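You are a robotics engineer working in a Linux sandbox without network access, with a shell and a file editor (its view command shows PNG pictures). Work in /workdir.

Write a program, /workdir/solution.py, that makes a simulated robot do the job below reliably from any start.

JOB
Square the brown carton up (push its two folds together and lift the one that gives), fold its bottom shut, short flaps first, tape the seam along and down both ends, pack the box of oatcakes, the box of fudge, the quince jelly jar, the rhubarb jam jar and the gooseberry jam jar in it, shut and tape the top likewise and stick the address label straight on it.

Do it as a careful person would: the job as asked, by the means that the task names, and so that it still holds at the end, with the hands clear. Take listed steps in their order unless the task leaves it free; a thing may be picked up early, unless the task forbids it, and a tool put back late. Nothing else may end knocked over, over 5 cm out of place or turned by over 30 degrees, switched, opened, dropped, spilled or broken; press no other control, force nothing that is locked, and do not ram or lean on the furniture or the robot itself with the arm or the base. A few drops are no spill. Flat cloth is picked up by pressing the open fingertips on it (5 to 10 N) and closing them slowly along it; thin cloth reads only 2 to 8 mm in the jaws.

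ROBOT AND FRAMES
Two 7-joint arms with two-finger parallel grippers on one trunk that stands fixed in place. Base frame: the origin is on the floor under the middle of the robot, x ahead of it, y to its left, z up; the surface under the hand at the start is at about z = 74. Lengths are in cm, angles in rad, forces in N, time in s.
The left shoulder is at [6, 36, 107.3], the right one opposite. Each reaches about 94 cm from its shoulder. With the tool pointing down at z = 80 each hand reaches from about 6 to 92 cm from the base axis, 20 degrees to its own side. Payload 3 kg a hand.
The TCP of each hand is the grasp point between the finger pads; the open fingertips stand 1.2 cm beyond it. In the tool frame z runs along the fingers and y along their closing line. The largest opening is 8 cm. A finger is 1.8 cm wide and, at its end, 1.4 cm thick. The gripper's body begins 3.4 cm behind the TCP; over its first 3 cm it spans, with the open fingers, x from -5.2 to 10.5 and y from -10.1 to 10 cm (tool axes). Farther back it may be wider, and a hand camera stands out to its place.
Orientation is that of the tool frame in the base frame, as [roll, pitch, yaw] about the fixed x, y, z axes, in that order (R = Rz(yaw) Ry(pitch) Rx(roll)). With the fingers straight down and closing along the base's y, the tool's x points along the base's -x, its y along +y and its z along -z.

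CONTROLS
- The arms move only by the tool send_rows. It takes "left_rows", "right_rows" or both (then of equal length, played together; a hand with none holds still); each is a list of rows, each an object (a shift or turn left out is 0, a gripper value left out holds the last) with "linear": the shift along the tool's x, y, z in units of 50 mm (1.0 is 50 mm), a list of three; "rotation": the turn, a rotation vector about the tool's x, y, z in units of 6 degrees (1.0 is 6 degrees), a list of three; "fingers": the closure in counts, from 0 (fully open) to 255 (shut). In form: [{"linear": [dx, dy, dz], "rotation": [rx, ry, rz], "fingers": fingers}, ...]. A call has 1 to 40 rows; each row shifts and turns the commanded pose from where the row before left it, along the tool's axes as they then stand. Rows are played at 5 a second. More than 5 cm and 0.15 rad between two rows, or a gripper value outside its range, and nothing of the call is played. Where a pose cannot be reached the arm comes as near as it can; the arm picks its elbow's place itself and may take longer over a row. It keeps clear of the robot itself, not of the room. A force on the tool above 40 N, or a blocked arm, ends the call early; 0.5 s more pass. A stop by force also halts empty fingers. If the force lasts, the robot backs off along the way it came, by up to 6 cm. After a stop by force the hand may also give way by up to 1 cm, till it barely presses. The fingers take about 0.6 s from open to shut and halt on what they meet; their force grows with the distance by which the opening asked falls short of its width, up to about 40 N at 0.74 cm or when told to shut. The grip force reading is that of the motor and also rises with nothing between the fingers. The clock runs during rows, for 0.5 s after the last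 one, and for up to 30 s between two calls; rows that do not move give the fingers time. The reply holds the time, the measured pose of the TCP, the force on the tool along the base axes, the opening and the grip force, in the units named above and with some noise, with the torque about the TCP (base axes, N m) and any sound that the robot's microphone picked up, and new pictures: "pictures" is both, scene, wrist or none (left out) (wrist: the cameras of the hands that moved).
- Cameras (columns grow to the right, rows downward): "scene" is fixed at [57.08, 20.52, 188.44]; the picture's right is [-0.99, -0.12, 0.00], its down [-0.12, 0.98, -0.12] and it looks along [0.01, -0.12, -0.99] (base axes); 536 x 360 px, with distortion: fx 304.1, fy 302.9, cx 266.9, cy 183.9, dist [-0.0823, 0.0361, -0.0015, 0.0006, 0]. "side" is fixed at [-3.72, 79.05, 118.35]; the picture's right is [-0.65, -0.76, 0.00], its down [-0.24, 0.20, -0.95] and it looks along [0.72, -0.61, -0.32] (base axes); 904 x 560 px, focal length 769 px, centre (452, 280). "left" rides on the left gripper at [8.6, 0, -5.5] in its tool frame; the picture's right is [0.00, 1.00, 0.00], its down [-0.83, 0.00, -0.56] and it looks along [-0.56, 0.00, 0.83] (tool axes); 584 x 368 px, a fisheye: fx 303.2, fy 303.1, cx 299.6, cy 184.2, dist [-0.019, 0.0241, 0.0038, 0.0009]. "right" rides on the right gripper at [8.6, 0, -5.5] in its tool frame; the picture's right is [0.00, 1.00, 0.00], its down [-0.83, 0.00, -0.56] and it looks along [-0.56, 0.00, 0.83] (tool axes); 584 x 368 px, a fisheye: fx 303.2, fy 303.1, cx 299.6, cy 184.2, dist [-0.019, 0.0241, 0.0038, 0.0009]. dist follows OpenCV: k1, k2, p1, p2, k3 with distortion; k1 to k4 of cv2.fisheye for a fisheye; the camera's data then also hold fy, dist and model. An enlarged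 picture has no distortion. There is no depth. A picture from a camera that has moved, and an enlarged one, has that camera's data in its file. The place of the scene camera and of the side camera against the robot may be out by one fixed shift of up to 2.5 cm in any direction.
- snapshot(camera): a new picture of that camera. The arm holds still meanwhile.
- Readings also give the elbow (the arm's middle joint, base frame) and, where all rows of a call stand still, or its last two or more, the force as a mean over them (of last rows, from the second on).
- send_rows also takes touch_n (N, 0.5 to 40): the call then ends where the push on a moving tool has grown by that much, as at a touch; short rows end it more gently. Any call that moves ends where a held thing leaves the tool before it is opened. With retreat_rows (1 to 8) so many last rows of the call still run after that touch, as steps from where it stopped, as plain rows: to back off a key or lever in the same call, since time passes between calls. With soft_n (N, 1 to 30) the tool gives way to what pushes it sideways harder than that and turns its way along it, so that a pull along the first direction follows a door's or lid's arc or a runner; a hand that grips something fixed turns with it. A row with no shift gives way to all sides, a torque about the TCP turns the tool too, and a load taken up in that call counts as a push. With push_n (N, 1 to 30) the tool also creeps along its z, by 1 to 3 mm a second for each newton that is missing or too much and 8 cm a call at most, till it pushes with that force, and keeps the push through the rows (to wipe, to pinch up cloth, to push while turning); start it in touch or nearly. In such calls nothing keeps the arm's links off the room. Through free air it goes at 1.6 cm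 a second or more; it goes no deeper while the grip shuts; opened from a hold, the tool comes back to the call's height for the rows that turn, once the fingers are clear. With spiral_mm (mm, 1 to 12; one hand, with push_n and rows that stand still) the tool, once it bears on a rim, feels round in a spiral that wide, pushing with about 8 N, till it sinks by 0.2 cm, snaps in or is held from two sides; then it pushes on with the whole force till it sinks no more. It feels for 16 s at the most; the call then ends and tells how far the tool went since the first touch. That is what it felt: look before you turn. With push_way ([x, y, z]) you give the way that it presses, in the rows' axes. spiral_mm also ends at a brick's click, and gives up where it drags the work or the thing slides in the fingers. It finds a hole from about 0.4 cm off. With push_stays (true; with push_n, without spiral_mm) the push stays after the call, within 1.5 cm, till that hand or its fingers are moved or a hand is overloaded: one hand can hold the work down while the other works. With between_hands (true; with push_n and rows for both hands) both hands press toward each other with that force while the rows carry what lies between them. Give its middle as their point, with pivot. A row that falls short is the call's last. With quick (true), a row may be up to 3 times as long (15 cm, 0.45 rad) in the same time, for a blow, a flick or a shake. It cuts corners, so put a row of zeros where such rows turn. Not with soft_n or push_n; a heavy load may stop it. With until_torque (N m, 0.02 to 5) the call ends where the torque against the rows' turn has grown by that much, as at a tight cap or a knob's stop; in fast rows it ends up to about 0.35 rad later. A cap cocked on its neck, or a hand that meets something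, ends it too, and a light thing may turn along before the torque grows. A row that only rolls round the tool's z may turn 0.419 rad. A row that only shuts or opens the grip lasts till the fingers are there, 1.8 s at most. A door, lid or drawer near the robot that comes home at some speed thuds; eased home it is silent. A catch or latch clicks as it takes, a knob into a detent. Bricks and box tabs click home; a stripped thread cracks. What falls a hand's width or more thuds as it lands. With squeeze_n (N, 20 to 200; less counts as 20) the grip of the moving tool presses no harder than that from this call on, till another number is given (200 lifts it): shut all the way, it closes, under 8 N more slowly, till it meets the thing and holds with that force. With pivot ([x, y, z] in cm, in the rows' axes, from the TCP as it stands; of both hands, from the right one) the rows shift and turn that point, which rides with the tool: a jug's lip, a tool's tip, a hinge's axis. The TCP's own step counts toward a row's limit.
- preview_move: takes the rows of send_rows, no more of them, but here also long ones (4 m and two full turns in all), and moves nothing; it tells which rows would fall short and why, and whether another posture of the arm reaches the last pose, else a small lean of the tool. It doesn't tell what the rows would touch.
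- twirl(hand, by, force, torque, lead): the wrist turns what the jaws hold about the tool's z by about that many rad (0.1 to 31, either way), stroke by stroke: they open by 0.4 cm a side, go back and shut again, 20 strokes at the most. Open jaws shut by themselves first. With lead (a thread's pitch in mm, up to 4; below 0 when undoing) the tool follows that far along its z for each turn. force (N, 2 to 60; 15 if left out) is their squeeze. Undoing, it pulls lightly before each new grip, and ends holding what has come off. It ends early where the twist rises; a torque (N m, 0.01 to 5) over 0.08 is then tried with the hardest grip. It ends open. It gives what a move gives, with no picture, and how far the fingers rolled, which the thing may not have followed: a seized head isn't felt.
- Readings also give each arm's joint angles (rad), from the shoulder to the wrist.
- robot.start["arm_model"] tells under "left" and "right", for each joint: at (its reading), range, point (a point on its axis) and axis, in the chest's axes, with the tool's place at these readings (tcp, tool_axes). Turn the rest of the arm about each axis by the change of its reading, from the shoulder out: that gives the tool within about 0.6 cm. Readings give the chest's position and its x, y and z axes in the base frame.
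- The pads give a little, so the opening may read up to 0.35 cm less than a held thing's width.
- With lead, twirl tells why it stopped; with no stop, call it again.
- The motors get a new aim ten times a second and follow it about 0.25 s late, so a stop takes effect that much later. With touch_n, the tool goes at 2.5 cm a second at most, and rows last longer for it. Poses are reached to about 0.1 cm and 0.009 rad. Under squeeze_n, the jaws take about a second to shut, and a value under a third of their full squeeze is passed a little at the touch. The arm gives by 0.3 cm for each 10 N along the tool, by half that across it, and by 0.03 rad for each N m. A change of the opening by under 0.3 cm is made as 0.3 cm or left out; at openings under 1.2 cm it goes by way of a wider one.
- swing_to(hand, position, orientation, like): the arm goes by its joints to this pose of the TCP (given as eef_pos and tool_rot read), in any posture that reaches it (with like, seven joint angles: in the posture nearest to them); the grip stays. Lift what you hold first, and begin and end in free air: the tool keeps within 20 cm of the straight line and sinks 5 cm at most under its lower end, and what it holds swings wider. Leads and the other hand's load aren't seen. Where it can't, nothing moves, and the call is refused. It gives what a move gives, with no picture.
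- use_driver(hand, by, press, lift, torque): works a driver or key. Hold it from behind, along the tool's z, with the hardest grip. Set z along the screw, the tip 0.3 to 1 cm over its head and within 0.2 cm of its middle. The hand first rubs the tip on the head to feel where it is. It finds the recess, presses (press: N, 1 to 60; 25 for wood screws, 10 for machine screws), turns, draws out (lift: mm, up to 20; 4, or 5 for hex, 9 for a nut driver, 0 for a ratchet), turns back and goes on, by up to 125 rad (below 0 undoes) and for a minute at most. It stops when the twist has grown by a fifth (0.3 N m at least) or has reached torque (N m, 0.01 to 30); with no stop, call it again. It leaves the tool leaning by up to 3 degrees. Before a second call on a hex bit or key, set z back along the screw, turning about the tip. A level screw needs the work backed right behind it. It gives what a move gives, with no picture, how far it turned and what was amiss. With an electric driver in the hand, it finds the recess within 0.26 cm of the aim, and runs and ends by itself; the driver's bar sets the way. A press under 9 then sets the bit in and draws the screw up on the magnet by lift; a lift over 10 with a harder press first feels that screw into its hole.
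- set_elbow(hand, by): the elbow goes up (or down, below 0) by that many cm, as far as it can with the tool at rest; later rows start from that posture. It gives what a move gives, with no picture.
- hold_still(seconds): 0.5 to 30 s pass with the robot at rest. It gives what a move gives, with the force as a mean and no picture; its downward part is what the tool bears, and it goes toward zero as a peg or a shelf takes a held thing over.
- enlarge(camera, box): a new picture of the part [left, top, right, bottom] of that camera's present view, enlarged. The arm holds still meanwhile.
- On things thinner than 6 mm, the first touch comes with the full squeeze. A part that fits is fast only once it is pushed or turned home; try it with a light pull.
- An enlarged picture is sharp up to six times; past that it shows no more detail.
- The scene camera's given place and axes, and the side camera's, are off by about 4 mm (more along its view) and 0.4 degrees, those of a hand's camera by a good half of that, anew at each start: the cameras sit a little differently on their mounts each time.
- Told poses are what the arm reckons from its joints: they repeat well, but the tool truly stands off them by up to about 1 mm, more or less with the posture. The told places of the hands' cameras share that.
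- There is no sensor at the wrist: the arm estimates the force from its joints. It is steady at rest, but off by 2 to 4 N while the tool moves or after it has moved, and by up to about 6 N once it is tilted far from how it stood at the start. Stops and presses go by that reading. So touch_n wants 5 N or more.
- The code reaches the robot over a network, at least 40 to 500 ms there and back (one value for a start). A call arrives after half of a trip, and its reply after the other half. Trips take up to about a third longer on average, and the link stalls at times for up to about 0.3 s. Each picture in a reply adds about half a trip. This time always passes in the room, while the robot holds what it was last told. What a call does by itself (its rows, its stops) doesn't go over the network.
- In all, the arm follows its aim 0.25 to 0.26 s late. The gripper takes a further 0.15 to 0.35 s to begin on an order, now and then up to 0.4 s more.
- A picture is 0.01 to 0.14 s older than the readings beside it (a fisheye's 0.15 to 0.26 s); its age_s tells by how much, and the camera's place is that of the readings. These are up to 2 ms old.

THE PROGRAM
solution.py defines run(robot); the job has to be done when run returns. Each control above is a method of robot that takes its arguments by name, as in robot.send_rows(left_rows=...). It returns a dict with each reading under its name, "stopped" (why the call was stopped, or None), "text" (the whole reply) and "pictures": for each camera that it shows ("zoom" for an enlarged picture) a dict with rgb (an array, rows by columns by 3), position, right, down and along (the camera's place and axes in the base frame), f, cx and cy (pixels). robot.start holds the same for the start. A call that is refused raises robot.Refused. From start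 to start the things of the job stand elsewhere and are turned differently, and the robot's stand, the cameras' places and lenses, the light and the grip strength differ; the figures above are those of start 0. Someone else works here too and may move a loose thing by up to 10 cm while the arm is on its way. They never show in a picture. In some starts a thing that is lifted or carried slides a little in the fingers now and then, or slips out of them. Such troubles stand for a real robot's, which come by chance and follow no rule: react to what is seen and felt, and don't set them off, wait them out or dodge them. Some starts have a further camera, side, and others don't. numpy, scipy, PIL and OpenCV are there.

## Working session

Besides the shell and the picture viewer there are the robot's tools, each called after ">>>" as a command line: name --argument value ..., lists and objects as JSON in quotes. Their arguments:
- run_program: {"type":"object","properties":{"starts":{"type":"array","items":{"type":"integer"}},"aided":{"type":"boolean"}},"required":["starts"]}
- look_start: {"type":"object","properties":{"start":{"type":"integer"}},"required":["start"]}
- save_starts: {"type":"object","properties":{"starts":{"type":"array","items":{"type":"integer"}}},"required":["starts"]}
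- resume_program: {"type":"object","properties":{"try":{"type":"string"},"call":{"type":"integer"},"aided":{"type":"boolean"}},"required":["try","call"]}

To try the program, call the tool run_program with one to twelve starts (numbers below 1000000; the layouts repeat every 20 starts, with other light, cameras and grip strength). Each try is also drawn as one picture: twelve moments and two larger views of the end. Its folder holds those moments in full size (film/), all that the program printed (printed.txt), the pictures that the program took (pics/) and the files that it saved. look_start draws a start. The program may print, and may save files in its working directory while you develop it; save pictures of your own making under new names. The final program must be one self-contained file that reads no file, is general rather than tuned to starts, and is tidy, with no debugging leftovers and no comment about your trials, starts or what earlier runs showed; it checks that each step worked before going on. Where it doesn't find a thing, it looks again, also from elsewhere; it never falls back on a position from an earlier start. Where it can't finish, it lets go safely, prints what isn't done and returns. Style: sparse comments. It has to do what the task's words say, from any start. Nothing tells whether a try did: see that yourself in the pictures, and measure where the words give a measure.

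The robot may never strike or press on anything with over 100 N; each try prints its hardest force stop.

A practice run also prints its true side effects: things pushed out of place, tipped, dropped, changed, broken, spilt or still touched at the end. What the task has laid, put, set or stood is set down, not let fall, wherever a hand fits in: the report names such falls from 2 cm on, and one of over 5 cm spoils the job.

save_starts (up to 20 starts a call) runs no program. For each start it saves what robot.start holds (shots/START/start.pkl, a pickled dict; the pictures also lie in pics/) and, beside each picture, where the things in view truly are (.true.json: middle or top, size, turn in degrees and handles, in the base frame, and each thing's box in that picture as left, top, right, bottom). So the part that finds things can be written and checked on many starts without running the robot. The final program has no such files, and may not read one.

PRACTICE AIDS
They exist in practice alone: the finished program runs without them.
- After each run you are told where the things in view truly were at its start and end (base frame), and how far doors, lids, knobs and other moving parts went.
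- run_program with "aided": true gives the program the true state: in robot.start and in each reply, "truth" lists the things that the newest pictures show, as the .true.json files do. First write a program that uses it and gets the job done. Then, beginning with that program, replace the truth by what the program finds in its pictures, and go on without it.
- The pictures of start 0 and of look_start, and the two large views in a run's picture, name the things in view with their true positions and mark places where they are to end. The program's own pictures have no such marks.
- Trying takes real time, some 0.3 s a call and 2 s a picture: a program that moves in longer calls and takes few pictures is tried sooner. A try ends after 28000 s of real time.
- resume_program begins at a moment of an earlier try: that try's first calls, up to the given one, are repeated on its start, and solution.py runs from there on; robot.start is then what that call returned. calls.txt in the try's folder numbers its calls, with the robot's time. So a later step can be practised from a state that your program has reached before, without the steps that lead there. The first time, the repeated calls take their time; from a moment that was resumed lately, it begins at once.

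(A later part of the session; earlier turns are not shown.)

```bash
cd /workdir; ls; wc -l src/*.py dev/*.py
```

```text
dev
pics
runs
shots
solution.py
src
start0
   217 src/core.py
   810 src/job.py
   355 src/sight.py
     7 dev/build.py
   130 dev/harness.py
   299 dev/job_ctx3.py
   646 dev/job_ctx5.py
    20 dev/kin.py
   195 dev/lib.py
    13 dev/mont.py
    16 dev/shots.py
    43 dev/smoke.py
    20 dev/stand.py
     7 dev/truths.py
    13 dev/vis.py
     1 dev/whole.py
  2792 total
```

```bash
cd /workdir; cat src/core.py
```

```text
"""Erect, tape, pack, close and label a carton with two arms. Lengths in cm, angles in degrees."""
import math
from collections import Counter
from contextlib import suppress

import cv2
import numpy as np
from scipy.spatial.transform import Rotation

X, Y, Z = np.eye(3)
SIDE = {"left": 1, "right": -1}
TABLE = 74.0
OPEN, SHUT = 8.0, 0.0


class Trouble(Exception):
    """A step did not work."""


class Slip(Trouble):
    """The held thing left the fingers."""


def vec(*values):
    return np.array(values, float)


def unit(v):
    return np.asarray(v, float) / np.linalg.norm(v)


def sin(angle):
    return math.sin(math.radians(angle))


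def cos(angle):
    return math.cos(math.radians(angle))


def way(heading):
    return vec(cos(heading), sin(heading), 0)


def wrap(angle, period=360):
    return (angle + period / 2) % period - period / 2


def turned(vector):
    return Rotation.from_rotvec(vector).as_matrix()


def rotvec(matrix):
    return Rotation.from_matrix(matrix).as_rotvec()


def rot(axis, angle):
    return turned(unit(axis) * math.radians(angle))


def frame(z, x):
    z = unit(z)
    x = unit(x - z * (x @ z))
    return np.column_stack([x, np.cross(z, x), z])


def leaning(out, tilt=0.0):
    """Tool axes: fingers down, camera towards `out`, the wrist leaning that way by `tilt`."""
    return frame(-Z * cos(tilt) - out * sin(tilt), out * cos(tilt) - Z * sin(tilt))


def placed(point, axes, spot, opening=None):
    """The pose that puts `spot` (tool frame) at `point`."""
    return point - axes @ spot, axes, opening


class Chain:
    """Kinematics of one arm, used to choose postures that are far from the joint limits."""

    def __init__(self, model, chest):
        self.rest = vec(*model["at"])
        self.low, self.high = np.array(model["range"]).T
        self.points = np.array(model["point"]) + chest
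        self.axes = np.array([unit(a) for a in model["axis"]])
        self.tcp = vec(*model["tcp"]) + chest
        u, _, v = np.linalg.svd(np.array(model["tool_axes"]).T)
        self.tool = u @ v
        self.skew = [np.cross(np.eye(3), a) for a in self.axes]

    def forward(self, q):
        turn, shift = np.eye(3), np.zeros(3)
        points, axes = np.empty((7, 3)), np.empty((7, 3))
        for i, (angle, k) in enumerate(zip(q - self.rest, self.skew)):
            points[i], axes[i] = turn @ self.points[i] + shift, turn @ self.axes[i]
            turn = turn @ (np.eye(3) + math.sin(angle) * k + (1 - math.cos(angle)) * k @ k)
            shift = points[i] - turn @ self.points[i]
        return turn @ self.tcp + shift, turn @ self.tool, points, axes

    def solve(self, position, axes, q):
        middle, half = (self.low + self.high) / 2, (self.high - self.low) / 2
        for i in range(60):
            p, r, points, joints = self.forward(q)
            miss = np.r_[(position - p) / 30, rotvec(axes @ r.T)]
            jacobian = np.r_[np.cross(joints, p - points).T / 30, joints.T]
            inverse = jacobian.T @ np.linalg.inv(jacobian @ jacobian.T + 1e-3 * np.eye(6))
            change = inverse @ miss
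            if i < 48:
                strain = ((q - middle) / half) ** 5
                strain[2] += 0.15 * q[2]
                change -= 0.5 * (np.eye(7) - inverse @ jacobian) @ strain
            q = np.clip(q + change * min(1, 0.4 / (np.abs(change).max() + 1e-9)), self.low, self.high)
        return 100 * np.abs(miss).max() + (((q - middle) / half) ** 6).sum() / 6 + 0.075 * q[2] ** 2, q

    def posture(self, position, axes):
        """Elbow-up joint angles for a pose."""
        wrist = position - 21 * axes[:, 2] - self.points[0]
        azimuth = math.atan2(wrist[1], wrist[0]) * np.sign(self.axes[0][2])
        seeds = [vec(azimuth, 0.2, 0, 2.2, j5, 1.0, j7) for j5, j7 in ((0, 0.5), (0, -2), (1.5, -1), (-1.5, -1))]
        return min((self.solve(position, axes, q) for q in seeds), key=lambda found: found[0])[1]


class Arms:
    """The robot's controls in terms of poses: (position, tool axes, opening or None)."""

    def __init__(self, robot):
        self.robot = robot
        self.state = robot.start
        self.heard = Counter()
        self.chains = {h: Chain(robot.start["arm_model"][h], vec(*robot.start["chest position"])) for h in SIDE}
        self.aim = {h: self.pose(h) for h in SIDE}

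    def pose(self, hand):
        axes = Rotation.from_euler("xyz", self.state[hand + "_tool_rot"]).as_matrix()
        return vec(*self.state[hand + "_eef_pos"]), axes

    def force(self, hand):
        return vec(*self.state[hand + "_ft_force"])

    def width(self, hand):
        return self.state[hand + "_width"]

    def note(self, reply):
        self.state = reply
        for line in reply["text"].splitlines():
            if line.startswith("heard:"):
                self.heard.update(line[6:].replace(",", " ").split())
        return reply

    @staticmethod
    def trouble(reply):
        return (Slip if "left the tool" in reply["stopped"] else Trouble)(reply["stopped"])

    def rows(self, paths, step, turn):
        rows, trail = {h: [] for h in paths}, {h: [self.aim[h]] for h in paths}
        for poses in zip(*paths.values()):
            count = 1
            for hand, (position, axes, _) in zip(paths, poses):
                p, r = trail[hand][-1]
                need = max(np.linalg.norm(position - p) / step, np.linalg.norm(rotvec(r.T @ axes)) / turn)
                count = max(count, math.ceil(need - 1e-6))
            for hand, (position, axes, opening) in zip(paths, poses):
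                p, r = trail[hand][-1]
                shift, twist = (position - p) / count, rotvec(r.T @ axes) / count
                for _ in range(count):
                    row = {"linear": list(r.T @ shift / 5), "rotation": list(twist / math.radians(6))}
                    if opening is not None:
                        row["fingers"] = int(round(255 * (1 - min(max(opening, 0), OPEN) / OPEN)))
                    p, r = p + shift, r @ turned(twist)
                    rows[hand].append(row)
                    trail[hand].append((p, r))
        return rows, trail

    def move(self, paths, step=4.0, turn=0.14, **options):
        """Go straight through the poses given for each hand. True if a touch ended the move."""
        rows, trail = self.rows(paths, step, turn)
        total = len(next(iter(rows.values())))
        for first in range(0, total, 40):
            reply = self.note(self.robot.send_rows(**{h + "_rows": rows[h][first:first + 40] for h in rows}, **options))
            if reply["stopped"]:
                for hand in paths:
                    self.aim[hand] = self.pose(hand)
                if "touch_n" in options and not any(w in reply["stopped"] for w in ("passed its limit", "left the tool")):
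                    return True
                raise self.trouble(reply)
            for hand in paths:
                self.aim[hand] = trail[hand][min(first + 40, total)]
                (p, r), (aimed, axes) = self.pose(hand), self.aim[hand]
                if np.linalg.norm(p - aimed) > 2.2 or np.linalg.norm(rotvec(r.T @ axes)) > 0.15:
                    self.aim[hand] = p, r
                    raise Trouble(f"the {hand} hand did not get where it was sent")
        return False

    def go(self, hand, *poses, **options):
        return self.move({hand: poses}, **options)

    def shifted(self, hand, shift, opening=None):
        return self.aim[hand][0] + shift, self.aim[hand][1], opening

    def grip(self, hand, opening, **options):
        self.go(hand, *[self.shifted(hand, 0, opening)] * 2, **options)
        return self.width(hand)

    def swing(self, hand, pose):
        """A move through free air that also resets the arm's posture; by rows where the arm finds no such way."""
        position, axes = pose[:2]
        target = {"position": list(position), "orientation": list(Rotation.from_matrix(axes).as_euler("xyz")),
                  "like": list(self.chains[hand].posture(position, axes))}
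        for share in (0.25, 0.35, 0.5, 1):
            try:
                reply = self.note(self.robot.swing_to(hand=hand, **target))
            except self.robot.Refused:
                p, r = self.aim[hand]
                self.go(hand, (p + (position - p) * share, r @ turned(rotvec(r.T @ axes) * share), None))
                continue
            self.aim[hand] = self.pose(hand)
            if reply["stopped"]:
                raise self.trouble(reply)
            return
```

```bash
cd /workdir; cat src/sight.py
```

```text
# The table as a map with cells of half a centimetre.
CELL = 0.5
MAP = np.stack(np.meshgrid(np.arange(15, 110, CELL), np.arange(-85, 85, CELL), [0.0], indexing="ij"), -1)[:, :, 0]


def ramp(value, start, end):
    return np.clip((value - start) / (end - start), 0, 1)


def blur(image, sigma):
    return cv2.GaussianBlur(image.astype(np.float32), (0, 0), sigma)


class View:
    """A hand camera's picture without distortion, its colours taken relative to the table's."""
    LENS = np.array([[290.0, 0, 400], [0, 290.0, 230], [0, 0, 1]])

    def __init__(self, picture, cast=(0.0, 0.0), fingers=False):
        self.eye = vec(*picture["position"])
        self.axes = np.array([picture[k] for k in ("right", "down", "along")], float)
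        lens = np.array([[picture["f"], 0, picture["cx"]], [0, picture.get("fy", picture["f"]), picture["cy"]], [0, 0, 1]])
        model = cv2.fisheye if picture.get("model") == "fisheye" else cv2
        maps = model.initUndistortRectifyMap(lens, vec(*picture.get("dist", [0] * 4)), np.eye(3), self.LENS,
                                             (800, 430 if fingers else 315), cv2.CV_32FC1)
        rgb = picture["rgb"].astype(np.float32)
        self.known = cv2.remap(np.ones(rgb.shape[:2], np.float32), *maps, cv2.INTER_LINEAR) > 0.99
        r, g, b = np.log(cv2.remap(blur(rgb, 0.7), *maps, cv2.INTER_LINEAR, borderMode=cv2.BORDER_REPLICATE) + 6).transpose(2, 0, 1)
        self.warm, self.green, self.light = r - b - cast[0], g - (r + b) / 2 - cast[1], (r + g + b) / 3

    def project(self, points):
        seen = (points - self.eye) @ (self.LENS @ self.axes).T
        return np.clip(seen[..., :2] / np.maximum(seen[..., 2:], 1e-3), -3000, 3000)

    def ground(self, layer, height):
        """The layer as it would lie on the map at that height; NaN where it is not seen."""
        at = self.project(MAP + Z * height).astype(np.float32)
        layer = np.where(self.known, blur(layer, 1), np.nan).astype(np.float32)
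        return cv2.remap(layer, at[..., 0], at[..., 1], cv2.INTER_NEAREST, borderValue=np.nan)

    def outline(self, solids):
        """Mask of the convex solids and the part of the picture that it covers."""
        at = self.project(solids)
        size = self.known.shape[::-1]
        low = np.clip(at.min((0, 1)) - 8, 0, np.subtract(size, 1)).astype(int)
        high = np.clip(at.max((0, 1)) + 9, low + 1, size).astype(int)
        mask = np.zeros((high - low)[::-1], np.uint8)
        for corners in ((at - low) * 16).astype(np.int32):
            cv2.fillConvexPoly(mask, cv2.convexHull(corners), 1, cv2.LINE_8, 4)
        return mask, (slice(low[1], high[1]), slice(low[0], high[0]))

    def hide(self, solids):
        solids = solids[((solids - self.eye) @ self.axes[2]).min(1) > 3]
        if len(solids):
            mask, part = self.outline(solids)
            self.known[part] &= mask == 0

    # How much each pixel looks like a material, from 0 to 1.

    def hue(self, angle, spread, least, full):
        warm = self.warm - 0.15
        off = np.abs(wrap(np.degrees(np.arctan2(self.green, warm)) - angle))
        return ramp(off, spread * 1.3, spread * 0.7) * ramp(np.hypot(warm, self.green), least, full)

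    def table(self):
        return ramp(np.hypot(self.warm, self.green * 2), 0.12, 0.06)

    def card(self):
        return ramp(self.warm, 0.12, 0.5) * ramp(np.abs(self.green - 0.07 * self.warm), 0.13, 0.06)

    def red(self):
        return self.hue(-24, 12, 0.2, 0.7)

    def deep_red(self):
        return self.red() * ramp(self.warm - 0.62 * cv2.dilate(self.warm * self.red(), np.ones((15, 15))), 0, 0.3)

    def gold(self):
        return self.hue(19, 7.5, 0.1, 0.3)

    def leaf(self):
        return ramp(self.green - 0.4 * np.abs(self.warm), 0.06, 0.2)

    def purple(self):
        return self.hue(-123, 30, 0.1, 0.25)

    def blue(self):
        return self.hue(182, 20, 0.3, 0.55)

    def paper(self):
        light = cv2.morphologyEx(self.light, cv2.MORPH_CLOSE, np.ones((7, 7)))
        brightest = cv2.dilate(blur(light, 2), np.ones((41, 41)))
        return ramp(light - brightest, -0.55, -0.15) * ramp(np.hypot(self.warm - 0.15, self.green), 0.4, 0.25)


def overlay(views, colour, height):
    """The mean of what the views show at each cell of the map."""
    layers = np.array([v.ground(colour(v), height) for v in views])
    return np.nansum(layers, 0) / np.maximum(np.isfinite(layers).sum(0), 1)


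def table_cast(picture):
    """The table is the bluest large surface in front of the robot."""
    view = View(picture)
    area = (MAP[..., 0] > 45) & (MAP[..., 0] < 72) & (np.abs(MAP[..., 1]) < 55)
    colours = np.array([view.ground(layer, TABLE)[area] for layer in (view.warm, view.green)]).T
    colours = colours[np.isfinite(colours[:, 0])]
    low, high = np.percentile(colours[:, 0], [8, 28])
    return np.median(colours[(colours[:, 0] >= low) & (colours[:, 0] <= high)], 0)


def table_edge(views):
    share = overlay(views, View.table, TABLE)[:, np.abs(MAP[0, :, 1]) < 50].mean(1)
    rise = [share[i:i + 6].mean() - share[max(i - 6, 0):i].mean() - 0.5 * share[:i].mean() for i in range(1, 100)]
    return MAP[1 + int(np.argmax(rise)), 0, 0]


# Shapes are arrays of convex solids, each given by its corners.

def block(low, high):
    return np.array([[(x, y, z) for x in (low[0], high[0]) for y in (low[1], high[1]) for z in (low[2], high[2])]], float)


def drum(radius, bottom, top, x=0.0, y=0.0):
    return np.array([[vec(x, y, z) + way(a) * radius for a in range(0, 360, 20) for z in (bottom, top)]])


def join(*shapes):
    most = max(s.shape[1] for s in shapes)
    return np.concatenate([s[:, np.arange(most) % s.shape[1]] for s in shapes])


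def posed(shape, x, y, heading, z=0.0):
    c, s = cos(heading), sin(heading)
    return shape @ np.array([[c, s, 0], [-s, c, 0], [0, 0, 1]]) + (x, y, z)


def carton_shape(corner, upper, lower):
    """The standing carton about its middle; upper and lower are the angles of the flaps: far, left, near, right."""
    slant = way(corner) * 7
    corners = [X * 10 - slant, X * 10 + slant, slant - X * 10, -slant - X * 10]
    plates = []
    for i in range(4):
        a, b = corners[i], corners[(i + 1) % 4]
        run = (b - a) / (20 if i % 2 else 14)
        out = vec(run[1], -run[0], 0)
        plates.append((a - Z * 4.8, b - a, Z * 9.6, out * 0.35))
        for up, angle in ((Z, upper[i]), (-Z, lower[i])):
            plates.append((a + run * 0.25 + up * (4.8 if i % 2 else 4.45), b - a - run * 0.5,
                           (up * cos(angle) - out * sin(angle)) * 7, (out * cos(angle) + up * sin(angle)) * 0.35))
    return np.c_[np.ones(8), block((0, 0, 0), (1, 1, 1))[0]] @ np.array(plates)


STRAIGHT, CLOSED = (0,) * 4, (90,) * 4


def lying_shape(corner):
    """The open carton on its long wall, its openings along x."""
    return carton_shape(corner, STRAIGHT, STRAIGHT) @ np.array([-Y, Z, -X]) + Z * (TABLE + 0.35 + 7 * sin(corner))


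class Fit:
    """The values for which a shape's outline best matches a colour in the views."""

    def __init__(self, views, colour, shape, guesses, spreads, scales=(0, 5, 2), stiff=0.0):
        self.views, self.shape = views, shape
        self.colours = [colour(v).astype(np.float32) for v in views]
        self.values, spreads = None, vec(*spreads)
        self.random = np.random.default_rng(0)
        for scale in scales:
            if scale:
                layers = [self.contrast(v, c, scale) for v, c in zip(views, self.colours)]
            else:
                layers = [(c - 0.2 - 0.8 * v.table() * (1 - c)) * v.known for v, c in zip(views, self.colours)]
            if self.values is None:
                self.values = first = vec(*max(guesses, key=lambda guess: self.score(layers, guess)))

            def merit(values):
                return self.score(layers, values) - (scale or 10) * np.sum(stiff * np.abs(values - first))
            self.climb(merit, np.diag(spreads * (scale or 10) / 10)[spreads > 0])
        self.merit = self.score(layers, self.values)
        self.measure()

    @staticmethod
    def contrast(view, colour, scale):
        weight = view.known.astype(np.float32)
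        return (colour - blur(colour * weight, scale) / np.maximum(blur(weight, scale), 1e-3)) * weight

    def score(self, layers, values):
        solids = self.shape(*values)
        outlines = [view.outline(solids) for view in self.views]
        return sum(float((layer[part] * mask).sum()) for layer, (mask, part) in zip(layers, outlines))

    def climb(self, merit, basis):
        """An evolution strategy: the cloud of trial values moves to its best members and takes their shape."""
        size, best = len(basis), (merit(self.values), self.values)
        middle, spread = np.zeros(size), np.eye(size)
        for _ in range(4 + size):
            trials = self.random.multivariate_normal(middle, spread, 8 + 4 * size)
            merits = np.array([merit(self.values + t @ basis) for t in trials])
            elite = trials[np.argsort(-merits)[:2 + size]]
            best = max(best, (merits.max(), self.values + elite[0] @ basis), key=lambda pair: pair[0])
            spread = 0.4 * spread + 0.6 * (elite - middle).T @ (elite - middle) / len(elite)
            middle = elite.mean(0)
        last = self.values + middle @ basis
        self.values = last if merit(last) >= best[0] else best[1]

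    def measure(self):
        """Shares of the colour within and around the outline, and of bare table within it."""
        sums = np.zeros(5)
        for view, colour in zip(self.views, self.colours):
            mask, part = view.outline(self.shape(*self.values))
            inner = cv2.erode(mask, np.ones((3, 3))) * view.known[part]
            rim = (cv2.dilate(mask, np.ones((15, 15))) - cv2.dilate(mask, np.ones((5, 5)))) * view.known[part]
            sums += [inner.sum(), rim.sum(), (colour[part] * inner).sum(), (colour[part] * rim).sum(), (view.table()[part] * inner).sum()]
        self.pixels = sums[0]
        self.inside, self.around, self.bare = sums[2:] / np.maximum(sums[[0, 1, 0]], 1)


def within(point, reach):
    return np.linalg.norm(MAP[..., :2] - point[:2], axis=-1) < reach


def seek(layer, size, allowed, fit, good):
    """Try the fit where patches of that size stand out on the map; None if it is nowhere good."""
    patch, surround = (cv2.blur(layer.astype(np.float32), (int(s / CELL) | 1,) * 2) for s in (size, 2.2 * size))
    merit = np.where(allowed, blur(patch - 0.7 * surround, 1), 0)
    for _ in range(3):
        if merit.max() < 0.1:
            break
        spot = MAP[np.unravel_index(np.argmax(merit), merit.shape)]
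        found = fit(*spot[:2])
        if good(found):
            return found
        merit[within(spot, size)] = 0
    return None


def find_flat(views, allowed):
    flat = lying_shape(2)

    def fit(x, y):
        guesses = [(x, y + dy, a) for dy in (-6, -3, 0, 3, 6) for a in range(-40, 41, 10)]
        return Fit(views, View.card, lambda *pose: posed(flat, *pose), guesses, (1.5, 1.5, 5))
    layer = overlay(views, lambda v: v.card() * ramp(v.warm, 0.76, 0.68), TABLE + 0.8)
    return seek(layer, 22, allowed, fit, lambda f: f.inside > 0.9 and f.around < 0.35)


# The tape gun's red hub and handle, about the middle of the roll.
GUN = join(drum(3.7, 5.1, 5.4), block((-19, -3.75, 1.15), (-5.8, -1.65, 4.65)))


def find_gun(views, allowed):
    def fit(x, y):
        guesses = [(x, y, a) for a in range(-180, 180, 6)]
        return Fit(views, View.red, lambda *pose: posed(GUN, *pose, TABLE), guesses, (0.8, 0.8, 3))
    return seek(overlay(views, View.red, TABLE + 5.3), 6.5, allowed, fit, lambda f: f.inside > 0.8 and f.around < 0.15)


def handle_in_grip(view, position, axes):
    """The front end of the gun's handle in the tool frame, and its pivot about the pads, from how wide it looks."""
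    eye, (_, down, along) = (view.eye - position) @ axes, view.axes @ axes
    focal, (column, middle) = view.LENS[0, 0], view.LENS[:2, 2].astype(int)

    def ray(row):
        return along + down * (row - middle) / focal
    red = cv2.morphologyEx(((view.green < -0.1) & (view.warm > 0.3)).astype(np.uint8), cv2.MORPH_OPEN, np.ones((5, 5)))
    parts = cv2.connectedComponents(red)[1]
    handle = parts == 1 + np.bincount(parts[200:290, column - 15:column + 30].ravel(), minlength=2)[1:].argmax()
    points = [eye + ray(row) * 2.1 * focal / handle[row].sum() for row in range(150, 300, 4) if handle[row].sum() > 30]
    if len(points) < 15:
        raise Slip("the tape gun is not in the fingers as it should be")
    dx, dz, x, z = cv2.fitLine(np.float32(points)[:, ::2].copy(), cv2.DIST_L1, 0, 0.01, 0.01).ravel()
    normal = vec(-dz, 0, dx) * np.sign(dx)
    centre = int(np.nonzero(handle[200:290])[1].mean())
    last = ray(290 + np.argmax(np.r_[view.green[290:, centre - 10:centre + 10].mean(1), 0] > -0.04))
    end = eye + last * ((vec(x, 0, z) - eye) @ normal - 0.5) / (last @ normal)
    return end * (1, 0, 1), math.degrees(math.asin(normal[0]))


LABEL, LABEL_HEIGHT = block((-5.7, -3.8, 0), (5.7, 3.8, 0)), 81.5


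def find_label(views, allowed):
    def fit(x, y):
        guesses = [(x + dx, y, a) for dx in (-2, -1, 0, 1, 2) for a in range(-45, 46, 9)]
        return Fit(views, View.paper, lambda *pose: posed(LABEL, *pose, LABEL_HEIGHT), guesses, (0.8, 0.8, 4), (10, 5, 2))
    light = overlay(views, lambda v: v.light, LABEL_HEIGHT)
    standing_out = ramp(light - cv2.morphologyEx(light, cv2.MORPH_OPEN, np.ones((21, 21))), 0.2, 0.9)
    layer = standing_out * overlay(views, View.paper, LABEL_HEIGHT)
    return seek(layer, 8, allowed, fit, lambda f: f.inside > 0.75 and f.around < 0.35)


class Item:
    """A box, known by the colour around its top, or a jar, known by its lid."""

    def __init__(self, name, tint, height, length=None):
        self.name, self.tint, self.height, self.length = name, tint, height, length
        self.pose, self.packed = None, False

    def shape(self, extent):
        """The extent is how far the colour shows down a box's sides, or out to a lid's rim."""
        if self.length:
            return block((-self.length / 2, -2, self.height - np.clip(extent, 1.5, self.height)), (self.length / 2, 2, self.height))
        return drum(extent, self.height - 0.8, self.height)

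    def colour(self, view):
        colour = cv2.morphologyEx(self.tint(view).astype(np.float32), cv2.MORPH_OPEN, np.ones((3, 3)))
        if self.length:
            size = int(min(1500 / (view.eye[2] - 80), 120)) | 1
            joined = cv2.morphologyEx(((colour > 0.5) & view.known).astype(np.uint8), cv2.MORPH_CLOSE, np.ones((size, size)))
            for contour in cv2.findContours(joined, cv2.RETR_EXTERNAL, cv2.CHAIN_APPROX_SIMPLE)[0]:
                cv2.fillConvexPoly(colour, cv2.convexHull(contour), 1.0)
        return colour

    def find(self, views, allowed, floor=74.4):
        def fit(x, y):
            turns = range(0, 180, 12) if self.length else [0]
            guesses = [(x + dx, y + dy, a, extent) for dx in (-1, 0, 1) for dy in (-1, 0, 1) for a in turns
                       for extent in ((2, 4, 5.5) if self.length else (1.9,))]
            return Fit(views, self.colour, lambda x, y, heading, extent: posed(self.shape(extent), x, y, heading, floor),
                       guesses, (0.6, 0.6, 5, 1) if self.length else (0.6, 0.6, 0, 0.1), (8, 4, 2))
        return seek(overlay(views, self.colour, floor + self.height - 0.5), 5 if self.length else 3.5, allowed, fit,
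                    lambda f: f.inside > 0.75 and f.around < 0.3 and (self.length or 1.4 < f.values[3] < 2.4))


def the_items():
    return [Item("box of oatcakes", View.blue, 6.0, 10.0), Item("box of fudge", View.purple, 5.5, 7.5),
            Item("quince jelly jar", View.gold, 6.2), Item("rhubarb jam jar", View.deep_red, 6.2),
            Item("gooseberry jam jar", View.leaf, 6.2)]


def footprint(solids, margin=0.0):
    cells = np.zeros(MAP.shape[:2], np.uint8)
    for corners in ((solids[..., :2] - MAP[0, 0, :2]) / CELL * 16).astype(np.int32):
        cv2.fillConvexPoly(cells, cv2.convexHull(corners[:, ::-1].copy()), 1, cv2.LINE_8, 4)
    return distances(cells) <= margin


def distances(cells):
    return cv2.distanceTransform((cells == 0).astype(np.uint8), cv2.DIST_L2, cv2.DIST_MASK_PRECISE) * CELL


def lookup(layer, points):
    at = np.clip(np.round((points[..., :2] - MAP[0, 0, :2]) / CELL).astype(int), 0, np.subtract(MAP.shape[:2], 1))
    return layer[at[..., 0], at[..., 1]]


def occupied(views, edge, carton):
    """Cells where no view shows the table or the flat carton, and those of them that show neither wood nor tape gun."""
    def shows(colour):
        return np.nan_to_num([v.ground(colour(v), TABLE) for v in views]).max(0) > 0.5

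    def solid(cells):
        return cv2.morphologyEx(cells.astype(np.uint8), cv2.MORPH_OPEN, np.ones((3, 3))) > 0
    taken = solid(~shows(View.table) & (MAP[..., 0] > edge + 1) & ~footprint(carton, 1.0))
    return taken, solid(taken & ~shows(lambda v: ramp(v.warm, 0.3, 0.4)))
```

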